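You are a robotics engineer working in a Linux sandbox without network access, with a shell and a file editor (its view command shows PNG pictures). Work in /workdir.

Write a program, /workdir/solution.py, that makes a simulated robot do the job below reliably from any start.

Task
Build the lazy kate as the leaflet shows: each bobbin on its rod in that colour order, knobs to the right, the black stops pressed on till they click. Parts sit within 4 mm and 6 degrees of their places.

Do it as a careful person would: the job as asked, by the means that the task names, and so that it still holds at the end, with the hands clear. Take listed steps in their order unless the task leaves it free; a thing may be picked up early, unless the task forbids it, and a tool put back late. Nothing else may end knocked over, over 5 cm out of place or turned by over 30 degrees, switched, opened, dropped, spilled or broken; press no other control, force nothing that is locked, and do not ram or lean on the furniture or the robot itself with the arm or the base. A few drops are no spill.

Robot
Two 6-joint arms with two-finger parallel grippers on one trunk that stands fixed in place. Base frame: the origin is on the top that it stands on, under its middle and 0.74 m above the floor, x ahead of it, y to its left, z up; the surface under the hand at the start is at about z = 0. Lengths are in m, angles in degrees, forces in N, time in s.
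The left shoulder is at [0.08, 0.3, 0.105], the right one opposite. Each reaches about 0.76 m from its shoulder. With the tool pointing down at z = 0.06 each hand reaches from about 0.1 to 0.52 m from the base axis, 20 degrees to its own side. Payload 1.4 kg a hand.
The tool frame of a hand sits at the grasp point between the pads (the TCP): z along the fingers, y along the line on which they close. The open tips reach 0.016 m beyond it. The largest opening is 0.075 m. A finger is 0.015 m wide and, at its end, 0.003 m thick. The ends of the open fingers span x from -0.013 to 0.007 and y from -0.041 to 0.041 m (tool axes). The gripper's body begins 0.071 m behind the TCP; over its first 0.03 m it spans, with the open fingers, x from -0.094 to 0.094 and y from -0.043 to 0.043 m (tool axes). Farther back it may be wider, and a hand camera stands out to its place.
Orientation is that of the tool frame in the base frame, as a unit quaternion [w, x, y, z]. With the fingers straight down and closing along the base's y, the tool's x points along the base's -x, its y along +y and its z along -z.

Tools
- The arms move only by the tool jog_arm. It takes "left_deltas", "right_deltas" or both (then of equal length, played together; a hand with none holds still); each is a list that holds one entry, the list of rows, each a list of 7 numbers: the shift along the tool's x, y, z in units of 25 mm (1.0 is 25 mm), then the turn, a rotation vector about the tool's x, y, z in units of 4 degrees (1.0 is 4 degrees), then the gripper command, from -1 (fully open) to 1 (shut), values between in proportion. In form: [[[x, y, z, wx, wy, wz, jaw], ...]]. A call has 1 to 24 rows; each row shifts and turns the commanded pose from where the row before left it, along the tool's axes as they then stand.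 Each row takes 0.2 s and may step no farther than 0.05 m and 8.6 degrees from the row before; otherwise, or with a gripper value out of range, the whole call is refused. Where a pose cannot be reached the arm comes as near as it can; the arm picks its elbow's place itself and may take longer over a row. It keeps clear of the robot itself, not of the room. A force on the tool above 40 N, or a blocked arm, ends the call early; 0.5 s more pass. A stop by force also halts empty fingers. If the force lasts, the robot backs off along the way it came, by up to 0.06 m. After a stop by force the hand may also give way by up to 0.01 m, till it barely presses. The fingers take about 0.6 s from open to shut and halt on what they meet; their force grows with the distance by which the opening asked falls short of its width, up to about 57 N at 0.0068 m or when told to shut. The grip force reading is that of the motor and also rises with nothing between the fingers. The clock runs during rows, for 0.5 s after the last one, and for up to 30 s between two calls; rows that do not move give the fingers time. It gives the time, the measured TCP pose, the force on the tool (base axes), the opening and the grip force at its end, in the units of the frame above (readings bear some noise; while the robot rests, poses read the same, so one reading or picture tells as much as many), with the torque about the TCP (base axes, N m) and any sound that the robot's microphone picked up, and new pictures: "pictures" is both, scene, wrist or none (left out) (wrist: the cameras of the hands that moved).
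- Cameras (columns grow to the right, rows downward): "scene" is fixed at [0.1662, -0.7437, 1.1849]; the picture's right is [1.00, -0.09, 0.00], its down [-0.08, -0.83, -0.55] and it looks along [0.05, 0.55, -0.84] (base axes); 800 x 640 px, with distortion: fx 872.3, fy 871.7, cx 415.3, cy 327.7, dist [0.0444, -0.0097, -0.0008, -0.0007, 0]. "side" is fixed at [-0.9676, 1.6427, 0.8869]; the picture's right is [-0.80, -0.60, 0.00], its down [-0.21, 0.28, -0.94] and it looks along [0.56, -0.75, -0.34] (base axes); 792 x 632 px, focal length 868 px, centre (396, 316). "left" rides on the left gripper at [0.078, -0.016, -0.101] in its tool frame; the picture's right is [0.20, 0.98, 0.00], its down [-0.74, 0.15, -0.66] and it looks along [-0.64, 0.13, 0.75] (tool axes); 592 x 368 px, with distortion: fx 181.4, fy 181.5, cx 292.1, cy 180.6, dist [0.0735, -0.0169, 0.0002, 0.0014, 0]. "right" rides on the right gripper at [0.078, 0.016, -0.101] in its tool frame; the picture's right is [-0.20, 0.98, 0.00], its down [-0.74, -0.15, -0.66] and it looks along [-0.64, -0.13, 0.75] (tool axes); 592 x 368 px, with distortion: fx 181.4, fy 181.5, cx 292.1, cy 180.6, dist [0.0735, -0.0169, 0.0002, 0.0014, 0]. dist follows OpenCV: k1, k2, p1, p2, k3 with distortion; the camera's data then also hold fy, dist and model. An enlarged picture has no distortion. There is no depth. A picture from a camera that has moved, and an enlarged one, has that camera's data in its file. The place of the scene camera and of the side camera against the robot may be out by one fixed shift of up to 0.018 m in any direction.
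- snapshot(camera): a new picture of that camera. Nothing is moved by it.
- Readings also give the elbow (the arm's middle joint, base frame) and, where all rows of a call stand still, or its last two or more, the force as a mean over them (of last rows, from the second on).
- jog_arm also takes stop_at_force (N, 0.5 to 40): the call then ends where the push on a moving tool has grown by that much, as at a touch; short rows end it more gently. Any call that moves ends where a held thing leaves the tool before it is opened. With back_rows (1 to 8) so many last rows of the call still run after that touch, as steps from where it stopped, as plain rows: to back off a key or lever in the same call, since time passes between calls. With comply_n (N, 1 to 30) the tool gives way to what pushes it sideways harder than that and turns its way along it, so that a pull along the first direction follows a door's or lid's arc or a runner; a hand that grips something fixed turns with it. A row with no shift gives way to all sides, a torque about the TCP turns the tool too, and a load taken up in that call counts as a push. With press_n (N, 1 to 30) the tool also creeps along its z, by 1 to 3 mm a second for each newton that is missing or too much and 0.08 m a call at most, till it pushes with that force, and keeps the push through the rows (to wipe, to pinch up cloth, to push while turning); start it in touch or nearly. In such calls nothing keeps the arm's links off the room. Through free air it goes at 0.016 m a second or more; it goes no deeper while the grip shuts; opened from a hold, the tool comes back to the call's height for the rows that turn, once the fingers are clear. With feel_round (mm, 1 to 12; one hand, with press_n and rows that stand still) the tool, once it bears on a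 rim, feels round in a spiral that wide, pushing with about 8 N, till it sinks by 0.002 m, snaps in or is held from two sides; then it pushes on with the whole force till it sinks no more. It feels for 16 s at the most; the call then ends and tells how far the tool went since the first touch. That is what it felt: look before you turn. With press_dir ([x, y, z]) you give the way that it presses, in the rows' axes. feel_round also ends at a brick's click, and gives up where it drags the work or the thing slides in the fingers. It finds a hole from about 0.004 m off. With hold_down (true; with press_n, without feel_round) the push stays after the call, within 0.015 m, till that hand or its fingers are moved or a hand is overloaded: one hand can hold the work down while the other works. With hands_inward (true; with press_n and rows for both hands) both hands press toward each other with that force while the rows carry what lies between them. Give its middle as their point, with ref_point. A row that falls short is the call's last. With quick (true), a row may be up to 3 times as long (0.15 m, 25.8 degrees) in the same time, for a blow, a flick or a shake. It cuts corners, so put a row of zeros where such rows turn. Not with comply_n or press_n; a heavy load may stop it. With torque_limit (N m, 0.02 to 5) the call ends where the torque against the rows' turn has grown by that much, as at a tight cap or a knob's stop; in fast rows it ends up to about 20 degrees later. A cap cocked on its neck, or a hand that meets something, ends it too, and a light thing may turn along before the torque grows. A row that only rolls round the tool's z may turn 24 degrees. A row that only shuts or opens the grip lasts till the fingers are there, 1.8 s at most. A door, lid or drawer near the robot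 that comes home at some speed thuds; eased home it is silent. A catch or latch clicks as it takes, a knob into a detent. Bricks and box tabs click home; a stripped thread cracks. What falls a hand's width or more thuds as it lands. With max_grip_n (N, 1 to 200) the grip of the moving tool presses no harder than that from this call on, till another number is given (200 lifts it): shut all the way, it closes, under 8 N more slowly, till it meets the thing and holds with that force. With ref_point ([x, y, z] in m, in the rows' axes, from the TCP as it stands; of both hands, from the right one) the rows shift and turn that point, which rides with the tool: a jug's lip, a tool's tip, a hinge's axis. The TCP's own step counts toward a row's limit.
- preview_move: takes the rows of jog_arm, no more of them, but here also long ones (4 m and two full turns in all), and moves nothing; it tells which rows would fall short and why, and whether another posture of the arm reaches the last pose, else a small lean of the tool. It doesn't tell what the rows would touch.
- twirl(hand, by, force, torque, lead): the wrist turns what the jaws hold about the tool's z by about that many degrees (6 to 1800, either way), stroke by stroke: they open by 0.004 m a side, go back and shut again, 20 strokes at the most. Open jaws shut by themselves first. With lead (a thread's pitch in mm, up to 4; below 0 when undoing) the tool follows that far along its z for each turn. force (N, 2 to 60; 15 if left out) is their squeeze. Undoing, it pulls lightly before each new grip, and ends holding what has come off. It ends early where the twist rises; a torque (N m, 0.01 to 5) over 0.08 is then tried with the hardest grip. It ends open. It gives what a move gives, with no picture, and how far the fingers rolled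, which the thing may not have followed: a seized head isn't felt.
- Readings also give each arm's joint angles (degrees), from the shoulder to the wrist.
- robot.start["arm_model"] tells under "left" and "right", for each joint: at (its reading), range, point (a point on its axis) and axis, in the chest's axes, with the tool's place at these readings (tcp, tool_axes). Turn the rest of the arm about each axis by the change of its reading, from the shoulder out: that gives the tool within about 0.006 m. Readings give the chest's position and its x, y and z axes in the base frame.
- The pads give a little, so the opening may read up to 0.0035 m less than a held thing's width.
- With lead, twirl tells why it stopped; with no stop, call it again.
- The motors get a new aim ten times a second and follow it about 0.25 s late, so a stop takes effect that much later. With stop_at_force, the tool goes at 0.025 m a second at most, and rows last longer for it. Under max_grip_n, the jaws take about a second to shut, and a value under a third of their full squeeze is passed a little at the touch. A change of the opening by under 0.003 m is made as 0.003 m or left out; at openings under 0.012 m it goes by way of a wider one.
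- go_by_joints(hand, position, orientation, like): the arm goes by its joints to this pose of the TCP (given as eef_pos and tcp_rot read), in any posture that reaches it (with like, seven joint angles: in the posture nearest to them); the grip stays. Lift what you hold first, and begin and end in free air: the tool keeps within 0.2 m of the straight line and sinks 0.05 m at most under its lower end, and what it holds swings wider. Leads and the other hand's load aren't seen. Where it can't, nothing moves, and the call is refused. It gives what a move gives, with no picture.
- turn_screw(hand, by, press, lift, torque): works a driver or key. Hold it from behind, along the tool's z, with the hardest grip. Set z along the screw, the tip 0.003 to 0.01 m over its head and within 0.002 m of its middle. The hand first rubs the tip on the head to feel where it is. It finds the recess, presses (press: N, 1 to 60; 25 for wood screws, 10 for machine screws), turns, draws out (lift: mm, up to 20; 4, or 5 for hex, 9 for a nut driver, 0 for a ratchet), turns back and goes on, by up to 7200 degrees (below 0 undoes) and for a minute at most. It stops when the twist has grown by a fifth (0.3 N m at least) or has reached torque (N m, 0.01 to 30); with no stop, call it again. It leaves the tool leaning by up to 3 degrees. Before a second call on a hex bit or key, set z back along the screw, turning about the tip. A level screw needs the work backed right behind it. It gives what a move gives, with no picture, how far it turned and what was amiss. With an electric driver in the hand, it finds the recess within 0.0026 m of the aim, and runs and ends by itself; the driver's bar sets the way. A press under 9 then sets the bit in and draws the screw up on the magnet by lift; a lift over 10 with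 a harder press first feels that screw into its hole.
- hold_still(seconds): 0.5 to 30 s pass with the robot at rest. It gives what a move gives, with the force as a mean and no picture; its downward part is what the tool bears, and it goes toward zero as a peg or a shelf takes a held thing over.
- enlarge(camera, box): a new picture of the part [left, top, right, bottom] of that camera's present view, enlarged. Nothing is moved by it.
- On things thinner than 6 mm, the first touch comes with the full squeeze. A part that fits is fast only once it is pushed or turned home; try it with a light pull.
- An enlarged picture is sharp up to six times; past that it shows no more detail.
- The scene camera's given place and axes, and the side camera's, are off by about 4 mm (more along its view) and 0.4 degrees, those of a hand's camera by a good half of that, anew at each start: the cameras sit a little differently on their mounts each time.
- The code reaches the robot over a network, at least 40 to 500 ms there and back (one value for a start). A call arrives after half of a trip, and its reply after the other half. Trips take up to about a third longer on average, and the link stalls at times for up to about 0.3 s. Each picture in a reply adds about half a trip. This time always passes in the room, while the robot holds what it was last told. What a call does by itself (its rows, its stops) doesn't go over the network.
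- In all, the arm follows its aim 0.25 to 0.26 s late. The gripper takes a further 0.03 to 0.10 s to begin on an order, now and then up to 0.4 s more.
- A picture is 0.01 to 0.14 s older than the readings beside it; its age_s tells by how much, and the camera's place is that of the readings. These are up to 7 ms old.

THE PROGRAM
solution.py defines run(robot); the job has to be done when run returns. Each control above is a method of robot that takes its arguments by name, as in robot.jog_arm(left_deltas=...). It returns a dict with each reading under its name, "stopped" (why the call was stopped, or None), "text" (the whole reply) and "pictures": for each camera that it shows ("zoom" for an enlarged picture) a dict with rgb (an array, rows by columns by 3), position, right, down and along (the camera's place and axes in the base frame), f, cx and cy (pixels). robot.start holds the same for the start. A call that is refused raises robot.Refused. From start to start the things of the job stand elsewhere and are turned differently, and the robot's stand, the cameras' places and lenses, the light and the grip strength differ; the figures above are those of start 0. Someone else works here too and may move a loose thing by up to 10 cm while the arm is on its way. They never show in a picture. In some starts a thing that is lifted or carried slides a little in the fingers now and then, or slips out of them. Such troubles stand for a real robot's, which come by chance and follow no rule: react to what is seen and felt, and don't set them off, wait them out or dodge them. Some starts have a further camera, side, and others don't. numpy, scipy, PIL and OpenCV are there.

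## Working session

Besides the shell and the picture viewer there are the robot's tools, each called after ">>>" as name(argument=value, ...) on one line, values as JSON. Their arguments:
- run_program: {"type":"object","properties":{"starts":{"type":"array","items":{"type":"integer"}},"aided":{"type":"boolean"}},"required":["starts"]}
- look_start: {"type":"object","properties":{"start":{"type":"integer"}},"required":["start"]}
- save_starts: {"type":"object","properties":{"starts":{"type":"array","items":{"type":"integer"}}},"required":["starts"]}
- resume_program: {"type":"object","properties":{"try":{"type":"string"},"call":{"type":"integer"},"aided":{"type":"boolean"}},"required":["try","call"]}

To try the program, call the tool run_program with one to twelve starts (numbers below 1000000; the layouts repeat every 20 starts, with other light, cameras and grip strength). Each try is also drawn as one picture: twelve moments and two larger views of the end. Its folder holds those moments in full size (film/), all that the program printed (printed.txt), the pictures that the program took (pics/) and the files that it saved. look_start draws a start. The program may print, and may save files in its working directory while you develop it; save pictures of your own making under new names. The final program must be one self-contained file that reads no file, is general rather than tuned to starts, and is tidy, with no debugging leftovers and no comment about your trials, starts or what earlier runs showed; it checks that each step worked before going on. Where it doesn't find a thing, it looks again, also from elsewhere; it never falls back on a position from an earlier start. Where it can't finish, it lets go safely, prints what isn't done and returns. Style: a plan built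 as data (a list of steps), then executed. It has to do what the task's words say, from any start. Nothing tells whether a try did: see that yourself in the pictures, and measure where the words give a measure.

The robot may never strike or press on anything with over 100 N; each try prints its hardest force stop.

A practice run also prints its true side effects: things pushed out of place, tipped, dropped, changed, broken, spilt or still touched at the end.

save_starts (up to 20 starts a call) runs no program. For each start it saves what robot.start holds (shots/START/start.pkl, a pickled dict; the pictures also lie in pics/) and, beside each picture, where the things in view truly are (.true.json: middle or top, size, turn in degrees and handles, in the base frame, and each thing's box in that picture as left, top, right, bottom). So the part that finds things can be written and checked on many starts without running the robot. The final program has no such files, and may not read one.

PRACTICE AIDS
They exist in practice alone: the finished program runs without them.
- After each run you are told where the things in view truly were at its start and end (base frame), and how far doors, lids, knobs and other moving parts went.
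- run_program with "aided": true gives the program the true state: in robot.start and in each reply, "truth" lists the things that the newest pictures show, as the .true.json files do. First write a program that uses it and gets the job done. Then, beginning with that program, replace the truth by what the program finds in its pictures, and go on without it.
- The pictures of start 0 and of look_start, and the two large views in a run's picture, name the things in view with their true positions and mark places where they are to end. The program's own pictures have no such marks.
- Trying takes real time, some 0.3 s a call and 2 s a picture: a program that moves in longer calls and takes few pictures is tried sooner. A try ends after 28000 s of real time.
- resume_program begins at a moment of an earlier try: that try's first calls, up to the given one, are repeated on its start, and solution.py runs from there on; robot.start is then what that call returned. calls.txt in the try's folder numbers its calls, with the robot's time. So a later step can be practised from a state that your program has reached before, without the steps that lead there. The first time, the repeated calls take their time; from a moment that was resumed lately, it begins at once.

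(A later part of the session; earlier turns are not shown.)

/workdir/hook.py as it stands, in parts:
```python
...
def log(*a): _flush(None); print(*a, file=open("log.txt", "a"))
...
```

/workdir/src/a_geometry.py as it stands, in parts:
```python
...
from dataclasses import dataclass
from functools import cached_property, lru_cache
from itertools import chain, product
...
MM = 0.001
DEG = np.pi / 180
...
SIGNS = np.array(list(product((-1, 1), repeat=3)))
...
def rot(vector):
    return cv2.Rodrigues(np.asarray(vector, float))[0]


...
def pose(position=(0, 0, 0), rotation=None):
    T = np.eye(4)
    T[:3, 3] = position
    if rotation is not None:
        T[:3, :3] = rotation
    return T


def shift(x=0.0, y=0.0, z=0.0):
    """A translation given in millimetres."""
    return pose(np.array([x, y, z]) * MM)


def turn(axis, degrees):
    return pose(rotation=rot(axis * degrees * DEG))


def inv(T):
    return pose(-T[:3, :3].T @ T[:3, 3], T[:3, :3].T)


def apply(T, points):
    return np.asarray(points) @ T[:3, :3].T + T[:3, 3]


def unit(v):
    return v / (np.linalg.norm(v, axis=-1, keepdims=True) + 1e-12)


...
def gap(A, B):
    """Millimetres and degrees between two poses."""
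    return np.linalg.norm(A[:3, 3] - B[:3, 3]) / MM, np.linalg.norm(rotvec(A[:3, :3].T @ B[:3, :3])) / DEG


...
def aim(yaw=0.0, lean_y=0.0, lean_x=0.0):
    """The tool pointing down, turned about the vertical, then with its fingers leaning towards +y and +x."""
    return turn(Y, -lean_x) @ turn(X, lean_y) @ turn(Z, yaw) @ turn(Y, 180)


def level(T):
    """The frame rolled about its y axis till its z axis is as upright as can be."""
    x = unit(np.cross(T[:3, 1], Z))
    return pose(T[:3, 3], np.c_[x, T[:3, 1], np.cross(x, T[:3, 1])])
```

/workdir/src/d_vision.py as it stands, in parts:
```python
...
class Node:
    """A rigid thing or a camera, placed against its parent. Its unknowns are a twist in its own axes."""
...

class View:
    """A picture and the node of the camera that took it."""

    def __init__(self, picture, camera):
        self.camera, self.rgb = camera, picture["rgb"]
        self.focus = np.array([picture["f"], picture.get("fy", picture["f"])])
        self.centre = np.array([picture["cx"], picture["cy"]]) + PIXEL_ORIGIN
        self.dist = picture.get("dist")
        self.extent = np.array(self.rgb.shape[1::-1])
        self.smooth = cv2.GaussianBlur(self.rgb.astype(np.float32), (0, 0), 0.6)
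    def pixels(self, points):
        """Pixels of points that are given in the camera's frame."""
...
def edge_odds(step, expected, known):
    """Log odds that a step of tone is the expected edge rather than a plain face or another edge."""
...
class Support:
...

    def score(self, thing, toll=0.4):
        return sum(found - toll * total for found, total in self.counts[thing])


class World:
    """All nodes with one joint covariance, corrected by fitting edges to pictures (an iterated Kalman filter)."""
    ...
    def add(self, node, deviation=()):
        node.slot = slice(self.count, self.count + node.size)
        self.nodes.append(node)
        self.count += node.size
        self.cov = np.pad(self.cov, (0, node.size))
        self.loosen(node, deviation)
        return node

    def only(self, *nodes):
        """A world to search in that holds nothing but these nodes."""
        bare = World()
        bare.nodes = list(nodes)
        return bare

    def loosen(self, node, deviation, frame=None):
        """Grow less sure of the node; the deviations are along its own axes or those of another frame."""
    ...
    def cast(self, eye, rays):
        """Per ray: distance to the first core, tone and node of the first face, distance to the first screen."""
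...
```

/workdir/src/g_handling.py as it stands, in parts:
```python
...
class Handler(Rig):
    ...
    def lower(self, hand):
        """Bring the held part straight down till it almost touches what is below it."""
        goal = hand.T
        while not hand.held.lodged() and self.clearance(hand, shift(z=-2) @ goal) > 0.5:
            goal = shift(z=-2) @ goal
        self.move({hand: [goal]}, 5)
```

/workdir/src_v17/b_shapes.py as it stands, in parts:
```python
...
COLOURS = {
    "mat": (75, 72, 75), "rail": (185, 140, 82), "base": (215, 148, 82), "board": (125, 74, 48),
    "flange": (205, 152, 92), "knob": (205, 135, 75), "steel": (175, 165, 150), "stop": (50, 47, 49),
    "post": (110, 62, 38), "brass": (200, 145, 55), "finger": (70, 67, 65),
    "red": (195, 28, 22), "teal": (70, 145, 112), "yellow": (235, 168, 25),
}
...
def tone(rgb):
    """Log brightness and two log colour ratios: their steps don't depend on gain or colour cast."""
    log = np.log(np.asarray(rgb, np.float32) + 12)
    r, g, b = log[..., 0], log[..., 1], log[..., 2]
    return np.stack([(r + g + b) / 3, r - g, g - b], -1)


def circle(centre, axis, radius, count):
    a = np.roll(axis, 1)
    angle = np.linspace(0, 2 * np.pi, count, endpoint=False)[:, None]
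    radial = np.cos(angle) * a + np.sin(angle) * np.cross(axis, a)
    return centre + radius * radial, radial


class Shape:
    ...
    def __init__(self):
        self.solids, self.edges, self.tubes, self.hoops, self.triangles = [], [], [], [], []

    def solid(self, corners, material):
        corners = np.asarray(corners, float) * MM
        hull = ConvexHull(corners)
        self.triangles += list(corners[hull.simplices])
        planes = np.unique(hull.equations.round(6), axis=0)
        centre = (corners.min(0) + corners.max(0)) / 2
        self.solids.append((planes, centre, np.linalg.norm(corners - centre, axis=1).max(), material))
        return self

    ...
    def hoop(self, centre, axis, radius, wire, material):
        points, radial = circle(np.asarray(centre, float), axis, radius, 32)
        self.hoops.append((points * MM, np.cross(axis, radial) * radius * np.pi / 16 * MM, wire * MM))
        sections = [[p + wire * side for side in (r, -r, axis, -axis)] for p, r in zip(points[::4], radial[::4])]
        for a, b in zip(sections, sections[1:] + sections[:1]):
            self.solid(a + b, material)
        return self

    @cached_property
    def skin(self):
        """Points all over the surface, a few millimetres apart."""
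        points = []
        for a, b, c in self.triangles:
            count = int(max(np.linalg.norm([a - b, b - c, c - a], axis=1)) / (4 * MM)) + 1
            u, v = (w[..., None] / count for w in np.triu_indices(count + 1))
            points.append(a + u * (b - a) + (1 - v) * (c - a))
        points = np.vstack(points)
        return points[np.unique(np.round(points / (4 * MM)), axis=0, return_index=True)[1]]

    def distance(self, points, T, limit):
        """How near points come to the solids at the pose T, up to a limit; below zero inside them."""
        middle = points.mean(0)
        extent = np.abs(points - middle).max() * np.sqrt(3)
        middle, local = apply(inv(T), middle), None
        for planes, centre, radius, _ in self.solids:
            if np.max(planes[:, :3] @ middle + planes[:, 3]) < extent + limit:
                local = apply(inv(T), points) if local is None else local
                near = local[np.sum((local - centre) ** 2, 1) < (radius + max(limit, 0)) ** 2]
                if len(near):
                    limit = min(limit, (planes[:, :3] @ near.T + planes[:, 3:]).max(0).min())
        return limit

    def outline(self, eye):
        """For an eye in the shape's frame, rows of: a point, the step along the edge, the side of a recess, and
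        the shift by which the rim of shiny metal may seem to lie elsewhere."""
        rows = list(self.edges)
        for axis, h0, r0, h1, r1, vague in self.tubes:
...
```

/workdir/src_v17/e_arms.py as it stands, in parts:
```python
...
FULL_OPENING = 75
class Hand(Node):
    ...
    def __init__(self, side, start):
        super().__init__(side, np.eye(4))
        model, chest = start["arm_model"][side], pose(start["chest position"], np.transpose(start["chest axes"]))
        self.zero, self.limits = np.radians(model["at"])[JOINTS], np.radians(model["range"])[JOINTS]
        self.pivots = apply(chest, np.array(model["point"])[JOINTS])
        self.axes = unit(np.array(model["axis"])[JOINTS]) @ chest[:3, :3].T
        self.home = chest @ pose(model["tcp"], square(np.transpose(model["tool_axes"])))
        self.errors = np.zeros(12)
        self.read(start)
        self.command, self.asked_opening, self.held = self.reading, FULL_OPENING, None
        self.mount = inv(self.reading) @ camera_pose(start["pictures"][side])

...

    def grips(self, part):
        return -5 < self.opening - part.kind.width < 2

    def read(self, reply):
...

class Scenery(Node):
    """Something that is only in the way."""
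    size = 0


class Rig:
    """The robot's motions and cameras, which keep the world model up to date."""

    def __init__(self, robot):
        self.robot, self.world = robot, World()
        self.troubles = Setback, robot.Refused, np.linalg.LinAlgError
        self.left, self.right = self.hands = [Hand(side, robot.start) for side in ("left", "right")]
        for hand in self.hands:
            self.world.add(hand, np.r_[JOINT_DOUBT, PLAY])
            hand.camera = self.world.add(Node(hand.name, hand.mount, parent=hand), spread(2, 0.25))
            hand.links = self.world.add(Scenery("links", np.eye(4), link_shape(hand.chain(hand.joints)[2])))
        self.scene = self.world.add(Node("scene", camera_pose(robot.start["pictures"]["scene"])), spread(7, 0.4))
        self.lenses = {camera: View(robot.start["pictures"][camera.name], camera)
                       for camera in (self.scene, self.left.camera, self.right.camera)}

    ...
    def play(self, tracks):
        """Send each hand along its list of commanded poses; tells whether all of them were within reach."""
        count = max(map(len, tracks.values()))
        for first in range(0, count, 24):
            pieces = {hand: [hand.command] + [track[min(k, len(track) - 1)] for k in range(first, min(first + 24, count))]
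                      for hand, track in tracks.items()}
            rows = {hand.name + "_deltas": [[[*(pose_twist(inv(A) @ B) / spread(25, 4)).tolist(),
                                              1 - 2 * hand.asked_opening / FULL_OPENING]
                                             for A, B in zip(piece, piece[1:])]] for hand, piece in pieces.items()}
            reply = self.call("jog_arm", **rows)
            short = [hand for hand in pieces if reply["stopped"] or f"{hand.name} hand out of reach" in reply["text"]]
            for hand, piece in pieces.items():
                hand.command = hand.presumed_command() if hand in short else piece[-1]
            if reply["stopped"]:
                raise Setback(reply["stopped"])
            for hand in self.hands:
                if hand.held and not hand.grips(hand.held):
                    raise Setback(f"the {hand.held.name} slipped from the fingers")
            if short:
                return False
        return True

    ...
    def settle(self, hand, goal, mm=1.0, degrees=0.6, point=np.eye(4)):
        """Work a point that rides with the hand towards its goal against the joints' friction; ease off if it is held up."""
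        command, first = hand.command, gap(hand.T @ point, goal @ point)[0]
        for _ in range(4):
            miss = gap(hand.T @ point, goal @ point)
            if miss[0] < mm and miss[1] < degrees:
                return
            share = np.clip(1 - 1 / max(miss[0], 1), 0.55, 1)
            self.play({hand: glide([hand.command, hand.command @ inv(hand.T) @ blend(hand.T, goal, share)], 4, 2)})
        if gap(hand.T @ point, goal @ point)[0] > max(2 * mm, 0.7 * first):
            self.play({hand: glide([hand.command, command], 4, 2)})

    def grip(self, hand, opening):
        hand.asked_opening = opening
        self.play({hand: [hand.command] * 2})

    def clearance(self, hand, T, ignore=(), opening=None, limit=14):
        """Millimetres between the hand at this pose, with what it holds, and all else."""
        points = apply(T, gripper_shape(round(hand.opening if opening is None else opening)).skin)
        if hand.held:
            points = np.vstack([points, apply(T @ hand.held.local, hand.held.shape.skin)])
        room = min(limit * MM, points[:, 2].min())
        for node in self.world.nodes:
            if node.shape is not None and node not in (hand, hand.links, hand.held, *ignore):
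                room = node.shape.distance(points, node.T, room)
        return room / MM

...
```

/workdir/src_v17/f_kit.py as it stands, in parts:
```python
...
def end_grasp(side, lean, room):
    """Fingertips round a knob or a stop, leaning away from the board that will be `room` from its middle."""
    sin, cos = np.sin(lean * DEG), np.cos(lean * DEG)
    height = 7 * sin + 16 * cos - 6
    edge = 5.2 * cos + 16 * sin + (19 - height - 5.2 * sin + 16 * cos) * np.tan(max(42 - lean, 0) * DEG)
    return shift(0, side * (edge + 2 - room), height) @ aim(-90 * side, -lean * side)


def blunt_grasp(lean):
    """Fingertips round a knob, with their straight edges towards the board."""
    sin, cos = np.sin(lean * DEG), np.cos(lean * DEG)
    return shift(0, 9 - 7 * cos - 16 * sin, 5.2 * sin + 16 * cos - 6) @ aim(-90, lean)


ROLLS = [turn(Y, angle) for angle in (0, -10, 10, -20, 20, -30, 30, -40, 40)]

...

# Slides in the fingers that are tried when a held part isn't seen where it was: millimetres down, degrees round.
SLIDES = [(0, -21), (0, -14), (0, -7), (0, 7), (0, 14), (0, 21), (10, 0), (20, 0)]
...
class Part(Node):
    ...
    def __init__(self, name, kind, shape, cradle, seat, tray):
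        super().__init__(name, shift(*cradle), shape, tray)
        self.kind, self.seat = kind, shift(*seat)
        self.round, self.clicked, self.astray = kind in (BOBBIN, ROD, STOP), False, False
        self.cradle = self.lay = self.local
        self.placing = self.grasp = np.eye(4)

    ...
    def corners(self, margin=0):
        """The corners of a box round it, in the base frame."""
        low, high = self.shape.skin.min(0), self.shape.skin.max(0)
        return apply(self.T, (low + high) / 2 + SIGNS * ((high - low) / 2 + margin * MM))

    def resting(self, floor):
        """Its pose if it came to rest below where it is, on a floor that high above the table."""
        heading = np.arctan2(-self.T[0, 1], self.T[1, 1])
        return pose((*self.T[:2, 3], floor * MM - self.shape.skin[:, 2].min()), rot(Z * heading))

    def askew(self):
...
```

```bash
cd /workdir && cp -r src src_v18 && python3 - <<'EOF'
def edit(p,*pairs):
    s=open(p).read()
    for a,b in pairs:
        assert s.count(a)==1,(p,a,s.count(a))
        s=s.replace(a,b)
    open(p,'w').write(s)

edit('src/a_geometry.py',
('''def level(T):''','''def backed(T, mm):
    """The tool drawn upwards in the plane of its fingers."""
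    return shift(*(mm * unit(Z - T[2, 1] * T[:3, 1]))) @ T


def level(T):'''),
("from functools import cached_property, lru_cache","from functools import cache, cached_property, lru_cache"))

edit('src/b_shapes.py',
("self.solids, self.edges, self.tubes, self.hoops, self.triangles = [], [], [], [], []","self.solids, self.hulls, self.edges, self.tubes, self.hoops = [], [], [], [], []"),
("        self.triangles += list(corners[hull.simplices])\n","        self.hulls.append(hull)\n"),
("        for a, b, c in self.triangles:","        for a, b, c in np.vstack([hull.points[hull.simplices] for hull in self.hulls]):"),
('''    def distance(self, points, T, limit):''','''    @cached_property
    def middle(self):
        return (self.skin.min(0) + self.skin.max(0)) / 2

    @cached_property
    def creases(self):
        """Random points on the solids' edges, points farther in, the normals of the faces that meet; and their materials."""
        rows, materials, random = [], [], np.random.default_rng(0)
        for (hull, (_, centre, _, material)), k in product(zip(self.hulls, self.solids), range(3)):
            ends, normals = hull.points[np.delete(hull.simplices, k, 1)], hull.equations[:, :3]
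            rows += zip(ends[:, 0], ends[:, 1], normals, normals[hull.neighbors[:, k]], [centre] * len(ends))
            materials += [material] * len(ends)
        a, b, one, other, centre = np.transpose(rows, (1, 0, 2))
        length, bend = np.linalg.norm([b - a, one - other], axis=2)
        count = int(np.clip(200 / np.average(bend, weights=length * (bend > 0.02)), 160, 400))
        pick = random.choice(len(a), count, p=length * (bend > 0.02) / np.sum(length[bend > 0.02]))
        points = a[pick] + random.random((count, 1)) * (b - a)[pick]
        inner = centre[pick] + np.sqrt(random.random((count, 1))) * (points - centre[pick])
        return np.float32([points - self.middle, inner - self.middle, one[pick], other[pick]]), np.array(materials)[pick]

    def distance(self, points, T, limit):'''))

edit('src/d_vision.py',
('''class View:
    """A picture''','''class Scenery(Node):
    """Something that is only in the way."""
    size = 0


class View:
    """A picture'''),
('''    def only(self, *nodes):
        """A world to search in that holds nothing but these nodes."""
        bare = World()
        bare.nodes = list(nodes)
        return bare

''',''),
('''    def score(self, thing, toll=0.4):''','''    def overall(self, thing):
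        found, total = np.sum([(0, 10)] + self.counts[thing], 0)
        return found / total

    def score(self, thing, toll=0.4):'''))
open('src/d_vision.py','a').write('''

class Sighting:
    """How much the pixels of an enlarged view speak for a shape that the world lacks: by colour, and as edges facing each way."""

    def __init__(self, world, view, shape):
        self.view, self.shape = view, shape
        T = view.camera.T
        view.camera = Node(view.camera.name, T)
        uv = np.stack(np.meshgrid(*(np.arange(0, size, 2) for size in view.extent)), -1)
        rays = unit(np.dstack([(uv - view.centre) / view.focus, np.ones(uv.shape[:2])])).reshape(-1, 3) @ T[:3, :3].T
        core, look, _, screened = (a.reshape(*uv.shape[:2], *a.shape[1:]) for a in world.cast(T[:3, 3], rays))
        self.depth = np.pad(np.minimum(core, screened)[1:-1, 1:-1], 1)
        tones = tone(view.colours(uv)) - 0.75 * tone(COLOURS["mat"])

        def paler(colour):
            return (colour - tone(COLOURS["mat"])) * (1, 0.75, 0.75) - 0.1 * X

        def density(colour):
            chroma = np.abs(paler(colour)) * (0, 1, 1)
            width = (0.33, 0.03, 0.03) + 0.1 * chroma + 0.03 * np.linalg.norm(chroma, axis=-1, keepdims=True)
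            return np.exp(-0.5 * np.sum(((tones - paler(colour)) / width) ** 2, -1)) / (15.7 * np.prod(width, -1)) + 0.5

        known = ~np.isnan(look[..., 0])
        tones -= np.median((tones - paler(look))[known & (screened > core)], 0) if np.any(known & (screened > core)) else 0
        materials, self.materials = np.unique(shape.creases[1], return_inverse=True)
        colours, usual = [tone(COLOURS[material]) for material in materials], np.where(known, density(look), 12)
        self.faces = np.float32([np.clip(np.log(density(colour) / usual), -2, 2) for colour in colours])
        image = cv2.GaussianBlur(view.smooth, (0, 0), 1)
        steps = [tone(view.colours(uv - way[:2], image)) - tone(view.colours(uv + way[:2], image)) for way in circle(0, Z, 3, 16)[0]]
        self.edges = np.float32([[np.maximum(edge_odds(step, np.nan_to_num(colour - look) - 0.15 * X, known), -1)
                                  for step in steps] for colour in colours])

    def score(self, rotations, places, count):
        """The evidence for the shape with its middle at these places, from so many points on its creases."""
        T, (points, inner, one, other) = self.view.camera.T, self.shape.creases[0][:, :count]
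        rotations, places = np.float32(T[:3, :3].T @ rotations), np.float32(apply(inv(T), places))
        eyes = -np.einsum("nij,ni->nj", rotations, places)
        a, b = (eyes @ normals.T - np.sum(normals * points, 1) for normals in (one, other))
        n, k = np.nonzero(a * b < 0)
        outward = one[k] * np.abs(b[n, k, None]) + other[k] * np.abs(a[n, k, None])
        outward, points, inner = (np.einsum("nij,nj->ni", rotations[n], v) for v in (outward, points[k], inner[k]))
        way = np.round(np.arctan2(outward[:, 1], outward[:, 0]) * 8 / np.pi).astype(int)
        total = 0
        for spots, maps, index in ((points + places[n], self.edges, [way]), (inner + places[n], self.faces, [])):
            u, v = np.clip(self.view.pixels(spots) / 2 + 0.5, 0, np.subtract(self.depth.shape[::-1], 1)).astype(int).T
            total += (np.linalg.norm(spots, axis=1) < self.depth[v, u] + 6 * MM) * maps[(self.materials[k], *index, v, u)]
        return np.bincount(n, total, len(places))


def likely_poses(sightings, axis, middle, scatter, random):
    """Poses round a place, likeliest first, at which the sighted shape may have come to rest: a search by climbing."""
    shape, count = sightings[0].shape, 60000
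    points = shape.creases[0][0]
    levers = np.maximum([np.linalg.norm(np.cross(points, way), axis=1).max() for way in (X, Y, Z)], 12 * MM)

    def score(rotations, places, samples=None):
        batches = zip(*(np.array_split(a, len(a) // 1000 + 1) for a in (rotations, places)))
        seen = np.concatenate([sum(sighting.score(*batch, samples) for sighting in sightings) for batch in batches])
        lowest = ((rotations[:, 2] @ points[:80].T).min(1) + places[:, 2]) / MM
        slope = np.arcsin(np.clip(rotations[:, 2] @ axis, -1, 1))
        return seen - 5 * np.abs(lowest - np.clip(lowest, 0, 65)) - 150 * np.sin(2 * slope) ** 2

    angles = np.c_[random.uniform(0, 360, count), random.normal(random.choice((0, 0, 0, 0, 90, -90), count), 10),
                   random.uniform(0, 360, count)]
    rotations = Rotation.from_euler("ZYX", angles, degrees=True).as_matrix() @ np.roll(np.eye(3), -np.argmax(axis), 0)
    places = np.c_[random.normal(middle[:2], scatter * MM, (count, 2)),
                   (5 + random.exponential(18, count)) * MM - (rotations[:, 2] @ points[:80].T).min(1)]
    scores = score(rotations, places, len(points) // 3)
    for keep, stride in ((600, 15), (300, 12), (150, 9), (75, 6), (40, 4), (20, 3)):
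        order = np.argsort(-scores)
        cells = np.c_[places / (6 * MM), np.abs(rotations @ axis) * 2][order].round()
        best = order[np.sort(np.unique(cells, axis=0, return_index=True)[1])[:keep]]
        rotations, places = rotations[best], places[best]
        for _ in range(6):
            size = (len(places), 12, 6)
            steps = random.normal(0, stride * MM, size) * (random.random(size) < 0.6) * np.linspace(0, 1, 12)[:, None]
            places = (places[:, None] + steps[..., :3] @ rotations.transpose(0, 2, 1)).reshape(-1, 3)
            rotations = np.repeat(rotations, 12, 0) @ Rotation.from_rotvec((steps[..., 3:] / levers).reshape(-1, 3)).as_matrix()
            scores = score(rotations, places)
            best = scores.reshape(-1, 12).argmax(1) + 12 * np.arange(size[0])
            rotations, places, scores = rotations[best], places[best], scores[best]
    return [pose(places[k], rotations[k]) @ pose(-shape.middle) for k in np.argsort(-scores)]
''')
edit('src/d_vision.py',("tones = tone(view.colours(uv)) - 0.75 * tone(COLOURS[\"mat\"])","tones = tone(view.colours(uv))"))

edit('src/e_arms.py',
('''class Scenery(Node):
    """Something that is only in the way."""
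    size = 0


''',''),
("self.command, self.asked_opening, self.held = self.reading, FULL_OPENING, None","self.command, self.asked_opening, self.held, self.width = self.reading, FULL_OPENING, None, 0\n        self.side = 1 if side == \"left\" else -1"),
('''    def grips(self, part):
        return -5 < self.opening - part.kind.width < 2''','''    def grips(self):
        return -5 < self.opening - self.width < 2'''),
("not hand.grips(hand.held):","not hand.grips():"),
('''        command, first = hand.command, gap(hand.T @ point, goal @ point)[0]
        for _ in range(4):
            miss = gap(hand.T @ point, goal @ point)
            if miss[0] < mm and miss[1] < degrees:
                return
''','''        command, force, first = hand.command, hand.force, gap(hand.T @ point, goal @ point)[0]
        for _ in range(4):
            miss = gap(hand.T @ point, goal @ point)
            if miss[0] < mm and miss[1] < degrees:
                return
            if np.linalg.norm(hand.force) > np.linalg.norm(force) + 12:
                break
'''),
('''    def grip(self, hand, opening):
        hand.asked_opening = opening
''','''    def lower(self, hand, mm):
        """Go straight down, step by step, till the hand bears on something or has gone so far."""
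        forces = []
        while len(forces) < mm / 3 and max(forces, default=0) < min(forces + [3]) + 6:
            self.play({hand: [shift(z=-3) @ hand.command]})
            forces.append(hand.force[2])

    def grip(self, hand, opening):
        hand.asked_opening = min(opening, FULL_OPENING)
'''),
('''        room = min(limit * MM, points[:, 2].min())
        for node in self.world.nodes:
            if node.shape is not None and node not in (hand, hand.links, hand.held, *ignore):
''','''        return self.room(points, (hand, hand.links, hand.held, *ignore), limit)

    def room(self, points, ignore, limit):
        room = min(limit * MM, points[:, 2].min())
        for node in self.world.nodes:
            if node.shape is not None and node not in ignore:
'''),
('''        self.scene = self.world.add(''','''        self.arms = [*self.hands, self.left.links, self.right.links]
        self.scene = self.world.add('''))

s=open('src/f_kit.py').read()
a=s.index("ROLLS = ["); b=s.index("# Slides in the fingers")
s=s[:a]+'''def tip_grasp(depth, yaw, lean):
    """Fingertips that reach so deep below the origin, closing across the y axis and leaning along it."""
    sin, cos = np.sin(lean * DEG), np.cos(lean * DEG)
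    return shift(0, -16 * sin, 7 * abs(sin) + 16 * cos - depth) @ aim(yaw, lean)


@dataclass(eq=False)
class Hold:
    """A part's width in the jaws and the pose of the tool on it."""
    width: float
    grasp: np.ndarray


@dataclass(eq=False)
class Kind:
    """What parts of one kind have in common."""
    play: tuple  # how far off its seat it may seem: millimetres each way, and degrees
    turns: list  # the turns that leave it as it is
    axis: np.ndarray = None  # its long or round axis
    headroom: float = 0  # how far above a grasp the fingers are clear of it
    holds: list = ()  # to put it in its seat by, best first
    odd_holds: list = ()  # to move it by where it lies amiss
    odd_rests: list = ()  # the other ways in which it may be set down
    twins: list = ()  # the turns that hardly change its outline
    shows: float = 0.38  # the least share of its edges that shows when it is held


SAME, ABOUT_FACE = np.eye(4), turn(Z, 180)
ROLLS = [turn(Y, angle) for angle in sorted({*range(-40, 41, 10), *range(-160, 181, 20)}, key=abs)]

BASE = Kind(play=(1, 1, 1, 1), turns=[SAME])
BOARD = Kind(
    play=(3.5, 3.5, 3.2, 4), turns=[SAME, ABOUT_FACE], axis=X, headroom=42,
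    holds=[Hold(12, shift(x, 0, 17) @ aim(0, 0, lean)) for x, lean in ((-10, 15), (-20, 22), (-30, 28), (0, 5))],
    odd_holds=[hold for x in (0, -20, 20, -40, 40, -60, 60) for lean in (0, 20, -20) for roll in (0, 180)
               for hold in (Hold(12, turn(X, roll) @ shift(x, 0, 17) @ aim(0, 0, lean)),
                            Hold(62, turn(X, roll + 90) @ shift(x) @ turn(Z, -90) @ tip_grasp(3, 90, lean)))],
    odd_rests=[turn(X, 90), turn(X, -90)], twins=[turn(X, 180)])
BOBBIN = Kind(
    play=(4.5, 9, 5.5, 4), turns=ROLLS + [ABOUT_FACE @ roll for roll in ROLLS], axis=Y, headroom=52,
    holds=[Hold(44, shift(y=7) @ aim(-90, lean)) for lean in (-33, -26, -18, -10)],
    odd_holds=[Hold(44, shift(y=7) @ aim(-90, lean)) for lean in (-10, -25, -40, -50)])
ROD = Kind(
    play=(4, 6, 4, 4), turns=ROLLS, axis=Y, headroom=30,
    holds=[Hold(22, grasp) for grasp in (end_grasp(-1, 25, 12), end_grasp(-1, 20, 12), blunt_grasp(24), blunt_grasp(18),
                                         end_grasp(-1, 15, 12), blunt_grasp(30))],
    odd_holds=[Hold(22, tip_grasp(6, yaw, lean)) for lean in (0, 20, -20) for yaw in (90, -90)])
STOP = Kind(
    play=(4, 6, 4, 5), turns=ROLLS, axis=Y, headroom=30,
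    holds=[Hold(22, end_grasp(1, lean, 9.6)) for lean in (38, 45, 30, 24)],
    odd_holds=[Hold(22, tip_grasp(6, yaw, lean)) for lean in (0, 20, -20, 35, -35, 50, -50) for yaw in (90, -90)],
    twins=[ABOUT_FACE])
POST = Kind(
    play=(3.5, 3.5, 4, 6), turns=[SAME, ABOUT_FACE], axis=Z, headroom=62, shows=0.22,
    holds=[Hold(12, shift(z=36) @ aim(-90, lean) @ shift(-1, 0, -16)) for lean in (-20, -28, -10, 0)],
    odd_holds=[Hold(12, shift(z=42) @ turn(Z, spin) @ turn(X, 90) @ tip_grasp(4, yaw, lean)) for spin in range(0, 180, 15)
               for yaw, lean in ((-90, -45), (90, -35), (90, 0), (-90, 0), (90, 20), (-90, 20))],
    odd_rests=[turn(Y, 90), turn(Y, -90)], twins=[turn(Z, spin) for spin in (30, 60, 90, 120, 150)])

'''+s[b:]
open('src/f_kit.py','w').write(s)
edit('src/f_kit.py',
("self.round, self.clicked, self.astray = kind in (BOBBIN, ROD, STOP), False, False\n        self.cradle = self.lay = self.local\n        self.placing = self.grasp = np.eye(4)",
 "self.round, self.clicked, self.astray, self.lost = kind.axis is Y, False, False, False\n        self.lay, self.placing, self.grasp = self.local, SAME, SAME"),
('''        low, high = self.shape.skin.min(0), self.shape.skin.max(0)
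        return apply(self.T, (low + high) / 2 + SIGNS * ((high - low) / 2 + margin * MM))

    def resting(self, floor):
        """Its pose if it came to rest below where it is, on a floor that high above the table."""
        heading = np.arctan2(-self.T[0, 1], self.T[1, 1])
        return pose((*self.T[:2, 3], floor * MM - self.shape.skin[:, 2].min()), rot(Z * heading))
''','''        return apply(self.T, self.shape.middle + SIGNS * (np.ptp(self.shape.skin, axis=0) / 2 + margin * MM))

    def resting(self, spot, attitude):
        """Its pose when it rests, turned so, with its middle above a spot."""
        return pose(spot - apply(attitude, self.shape.middle) * (1, 1, 0) - apply(attitude, self.shape.skin)[:, 2].min() * Z) @ attitude
'''))
EOF
grep -n "np.eye(4)" src/*.py | wc -l
```

```text
19
```

```bash
cd /workdir; wc -l src/*.py src_v18/*.py; cat src/a_geometry.py src/b_shapes.py
```

```text
   124 src/a_geometry.py
   161 src/b_shapes.py
   109 src/c_parts.py
   437 src/d_vision.py
   304 src/e_arms.py
   154 src/f_kit.py
   314 src/g_handling.py
   348 src/h_job.py
   119 src_v18/a_geometry.py
   141 src_v18/b_shapes.py
   109 src_v18/c_parts.py
   351 src_v18/d_vision.py
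   295 src_v18/e_arms.py
   127 src_v18/f_kit.py
   314 src_v18/g_handling.py
   348 src_v18/h_job.py
  3755 total
"""Builds the lazy kate of the leaflet with two arms.

A model of the kit, the arms and the cameras is kept true by fitting its edges to pictures. PLAN, at the end,
lists the leaflet's steps; each one looks, acts and checks its result, and is tried again after a setback.
"""
import re
from collections import defaultdict, namedtuple
from contextlib import contextmanager, suppress
from dataclasses import dataclass
from functools import cache, cached_property, lru_cache
from itertools import chain, product

import cv2
import numpy as np
from scipy.linalg import block_diag
from scipy.spatial import ConvexHull
from scipy.spatial.transform import Rotation

MM = 0.001
DEG = np.pi / 180
X, Y, Z = np.eye(3)
SIGNS = np.array(list(product((-1, 1), repeat=3)))


# ---------------------------------------------------------------- rigid motions

def rot(vector):
    return cv2.Rodrigues(np.asarray(vector, float))[0]


def rotvec(matrix):
    return Rotation.from_matrix(matrix[:3, :3]).as_rotvec()


def pose(position=(0, 0, 0), rotation=None):
    T = np.eye(4)
    T[:3, 3] = position
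    if rotation is not None:
        T[:3, :3] = rotation
    return T


def shift(x=0.0, y=0.0, z=0.0):
    """A translation given in millimetres."""
    return pose(np.array([x, y, z]) * MM)


def turn(axis, degrees):
    return pose(rotation=rot(axis * degrees * DEG))


def inv(T):
    return pose(-T[:3, :3].T @ T[:3, 3], T[:3, :3].T)


def apply(T, points):
    return np.asarray(points) @ T[:3, :3].T + T[:3, 3]


def unit(v):
    return v / (np.linalg.norm(v, axis=-1, keepdims=True) + 1e-12)


def skew(v):
    return np.cross(np.eye(3), v)


def adjoint(T):
    """Carries a twist (shift, turn) from the frame T into the frame that T is given in."""
    R = T[:3, :3]
    return np.block([[R, skew(T[:3, 3]) @ R], [np.zeros((3, 3)), R]])


def twist_pose(twist):
    return pose(twist[:3], rot(twist[3:]))


def pose_twist(T):
    return np.r_[T[:3, 3], rotvec(T)]


def spread(mm, degrees):
    """Standard deviations of a twist."""
    return np.r_[np.broadcast_to(mm, 3) * MM, np.broadcast_to(degrees, 3) * DEG]


def square(matrix):
    """The rotation that is nearest to a matrix of rounded numbers."""
    u, _, v = np.linalg.svd(matrix)
    return u @ v


def gap(A, B):
    """Millimetres and degrees between two poses."""
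    return np.linalg.norm(A[:3, 3] - B[:3, 3]) / MM, np.linalg.norm(rotvec(A[:3, :3].T @ B[:3, :3])) / DEG


def blend(A, B, share):
    return pose(A[:3, 3] + share * (B[:3, 3] - A[:3, 3]), A[:3, :3] @ rot(share * rotvec(A[:3, :3].T @ B[:3, :3])))


def glide(poses, mm, degrees):
    """The poses after the first, with others between them so that no step is longer than given."""
    steps = []
    for A, B in zip(poses, poses[1:]):
        count = max(int(np.ceil(max(np.divide(gap(A, B), (mm, degrees))) - 1e-6)), 1)
        steps += [blend(A, B, (k + 1) / count) for k in range(count)]
    return steps


def aim(yaw=0.0, lean_y=0.0, lean_x=0.0):
    """The tool pointing down, turned about the vertical, then with its fingers leaning towards +y and +x."""
    return turn(Y, -lean_x) @ turn(X, lean_y) @ turn(Z, yaw) @ turn(Y, 180)


def backed(T, mm):
    """The tool drawn upwards in the plane of its fingers."""
    return shift(*(mm * unit(Z - T[2, 1] * T[:3, 1]))) @ T


def level(T):
    """The frame rolled about its y axis till its z axis is as upright as can be."""
    x = unit(np.cross(T[:3, 1], Z))
    return pose(T[:3, 3], np.c_[x, T[:3, 1], np.cross(x, T[:3, 1])])


# ---------------------------------------------------------------- shapes (sizes in millimetres)

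COLOURS = {
    "mat": (75, 72, 75), "rail": (185, 140, 82), "base": (215, 148, 82), "board": (125, 74, 48),
    "flange": (205, 152, 92), "knob": (205, 135, 75), "steel": (175, 165, 150), "stop": (50, 47, 49),
    "post": (110, 62, 38), "brass": (200, 145, 55), "finger": (70, 67, 65),
    "red": (195, 28, 22), "teal": (70, 145, 112), "yellow": (235, 168, 25),
}
SCREEN, AIR = "screen", "air"


def tone(rgb):
    """Log brightness and two log colour ratios: their steps don't depend on gain or colour cast."""
    log = np.log(np.asarray(rgb, np.float32) + 12)
    r, g, b = log[..., 0], log[..., 1], log[..., 2]
    return np.stack([(r + g + b) / 3, r - g, g - b], -1)


def circle(centre, axis, radius, count):
    a = np.roll(axis, 1)
    angle = np.linspace(0, 2 * np.pi, count, endpoint=False)[:, None]
    radial = np.cos(angle) * a + np.sin(angle) * np.cross(axis, a)
    return centre + radius * radial, radial


class Shape:
    """Convex solids, which hide things and give colours, and the edges that show in a picture."""

    def __init__(self):
        self.solids, self.hulls, self.edges, self.tubes, self.hoops = [], [], [], [], []

    def solid(self, corners, material):
        corners = np.asarray(corners, float) * MM
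        hull = ConvexHull(corners)
        self.hulls.append(hull)
        planes = np.unique(hull.equations.round(6), axis=0)
        centre = (corners.min(0) + corners.max(0)) / 2
        self.solids.append((planes, centre, np.linalg.norm(corners - centre, axis=1).max(), material))
        return self

    def line(self, a, b, hollow=(0, 0, 0)):
        """A straight edge; `hollow` points to the side on which a recess lies."""
        a, b = np.asarray(a, float), np.asarray(b, float)
        length = np.linalg.norm(b - a)
        count = max(int(round(length)), 2)
        points = a + (np.arange(count)[:, None] + 0.5) / count * (b - a)
        self.edges.append(np.c_[points * MM, np.tile(np.r_[(b - a) / count, hollow] * MM, (count, 1))])
        return self

    def ring(self, centre, axis, radius, hollow=False):
        points, radial = circle(np.asarray(centre, float), axis, radius, 96)
        steps = np.cross(axis, radial) * radius * 2 * np.pi / 96
        self.edges.append(np.c_[points, steps, -radial * hollow] * MM)
        return self

    def box(self, centre, size, material, edges=True):
        corners = np.asarray(centre) + SIGNS * np.asarray(size) / 2
        for i in range(8):
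            for bit in (1, 2, 4):
                if edges and not i & bit:
                    self.line(corners[i], corners[i | bit])
        return self.solid(corners, material)

    def lathe(self, axis, profile, material, rings=None):
        """A convex turned solid; the profile lists (place along the axis, radius)."""
        for i in range(len(profile)) if rings is None else rings:
            self.ring(axis * profile[i][0], axis, profile[i][1])
        vague = 0.7 * MM if material == "steel" else 0
        self.tubes += [(axis, *np.array([*a, *b]) * MM, vague) for a, b in zip(profile, profile[1:])]
        return self.solid(np.vstack([circle(axis * h, axis, r, 24)[0] for h, r in profile]), material)

    def hoop(self, centre, axis, radius, wire, material):
        points, radial = circle(np.asarray(centre, float), axis, radius, 32)
        self.hoops.append((points * MM, np.cross(axis, radial) * radius * np.pi / 16 * MM, wire * MM))
        sections = [[p + wire * side for side in (r, -r, axis, -axis)] for p, r in zip(points[::4], radial[::4])]
        for a, b in zip(sections, sections[1:] + sections[:1]):
            self.solid(a + b, material)
        return self

    @cached_property
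    def skin(self):
        """Points all over the surface, a few millimetres apart."""
        points = []
        for a, b, c in np.vstack([hull.points[hull.simplices] for hull in self.hulls]):
            count = int(max(np.linalg.norm([a - b, b - c, c - a], axis=1)) / (4 * MM)) + 1
            u, v = (w[..., None] / count for w in np.triu_indices(count + 1))
            points.append(a + u * (b - a) + (1 - v) * (c - a))
        points = np.vstack(points)
        return points[np.unique(np.round(points / (4 * MM)), axis=0, return_index=True)[1]]

    @cached_property
    def middle(self):
        return (self.skin.min(0) + self.skin.max(0)) / 2

    @cached_property
    def creases(self):
        """Random points on the solids' edges, points farther in, the normals of the faces that meet; and their materials."""
        rows, materials, random = [], [], np.random.default_rng(0)
        for (hull, (_, centre, _, material)), k in product(zip(self.hulls, self.solids), range(3)):
            ends, normals = hull.points[np.delete(hull.simplices, k, 1)], hull.equations[:, :3]
            rows += zip(ends[:, 0], ends[:, 1], normals, normals[hull.neighbors[:, k]], [centre] * len(ends))
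            materials += [material] * len(ends)
        a, b, one, other, centre = np.transpose(rows, (1, 0, 2))
        length, bend = np.linalg.norm([b - a, one - other], axis=2)
        count = int(np.clip(200 / np.average(bend, weights=length * (bend > 0.02)), 160, 400))
        pick = random.choice(len(a), count, p=length * (bend > 0.02) / np.sum(length[bend > 0.02]))
        points = a[pick] + random.random((count, 1)) * (b - a)[pick]
        inner = centre[pick] + np.sqrt(random.random((count, 1))) * (points - centre[pick])
        return np.float32([points - self.middle, inner - self.middle, one[pick], other[pick]]), np.array(materials)[pick]

    def distance(self, points, T, limit):
        """How near points come to the solids at the pose T, up to a limit; below zero inside them."""
        middle = points.mean(0)
        extent = np.abs(points - middle).max() * np.sqrt(3)
        middle, local = apply(inv(T), middle), None
        for planes, centre, radius, _ in self.solids:
            if np.max(planes[:, :3] @ middle + planes[:, 3]) < extent + limit:
                local = apply(inv(T), points) if local is None else local
                near = local[np.sum((local - centre) ** 2, 1) < (radius + max(limit, 0)) ** 2]
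                if len(near):
                    limit = min(limit, (planes[:, :3] @ near.T + planes[:, 3:]).max(0).min())
        return limit

    def outline(self, eye):
        """For an eye in the shape's frame, rows of: a point, the step along the edge, the side of a recess, and
        the shift by which the rim of shiny metal may seem to lie elsewhere."""
        rows = list(self.edges)
        for axis, h0, r0, h1, r1, vague in self.tubes:
            across = eye - axis * (eye @ axis)
            cos = (r0 + (r1 - r0) / (h1 - h0) * (eye @ axis - h0)) / (np.linalg.norm(across) + 1e-9)
            if abs(cos) < 0.99:
                count = max(int(round(2 * abs(h1 - h0) / MM)), 2)
                share = (np.arange(count)[:, None] + 0.5) / count
                for side in (-1, 1):
                    radial = cos * unit(across) + side * np.sqrt(1 - cos * cos) * np.cross(axis, unit(across))
                    a, b = axis * h0 + r0 * radial, axis * h1 + r1 * radial
                    rows.append(np.c_[a + share * (b - a), np.tile(np.r_[(b - a) / count, 0, 0, 0, vague * radial], (count, 1))])
        for points, steps, wire in self.hoops:
            rows += [np.c_[points + side * unit(np.cross(steps, eye - points)), steps] for side in (-wire, wire)]
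        return np.vstack([np.pad(block, ((0, 0), (0, 12 - block.shape[1]))) for block in rows])

    def hits(self, eye, rays):
        """For each solid that some rays may meet: those rays, where they enter it and its core, and the face."""
        for planes, centre, radius, material in self.solids:
            along = rays @ (centre - eye)
            gap2 = np.sum((centre - eye) ** 2)
            near = np.flatnonzero((gap2 - along ** 2 < radius ** 2) & (along > -radius))
            if material == AIR or not len(near):
                continue
            rate = rays[near] @ planes[:, :3].T
            rate[np.abs(rate) < 1e-9] = 1e-9
            height = planes[:, :3] @ eye + planes[:, 3]
            entries = []
            for skin in (0.3 * MM, 0.0):
                t = -(height + skin) / rate
                inward = np.where(rate < 0, t, -np.inf)
                first = inward.max(1)
                entries.append(np.where((first < np.where(rate > 0, t, np.inf).min(1)) & (first > 0), first, np.inf))
            yield near, entries[1], entries[0], planes[inward.argmax(1), :3], material
```

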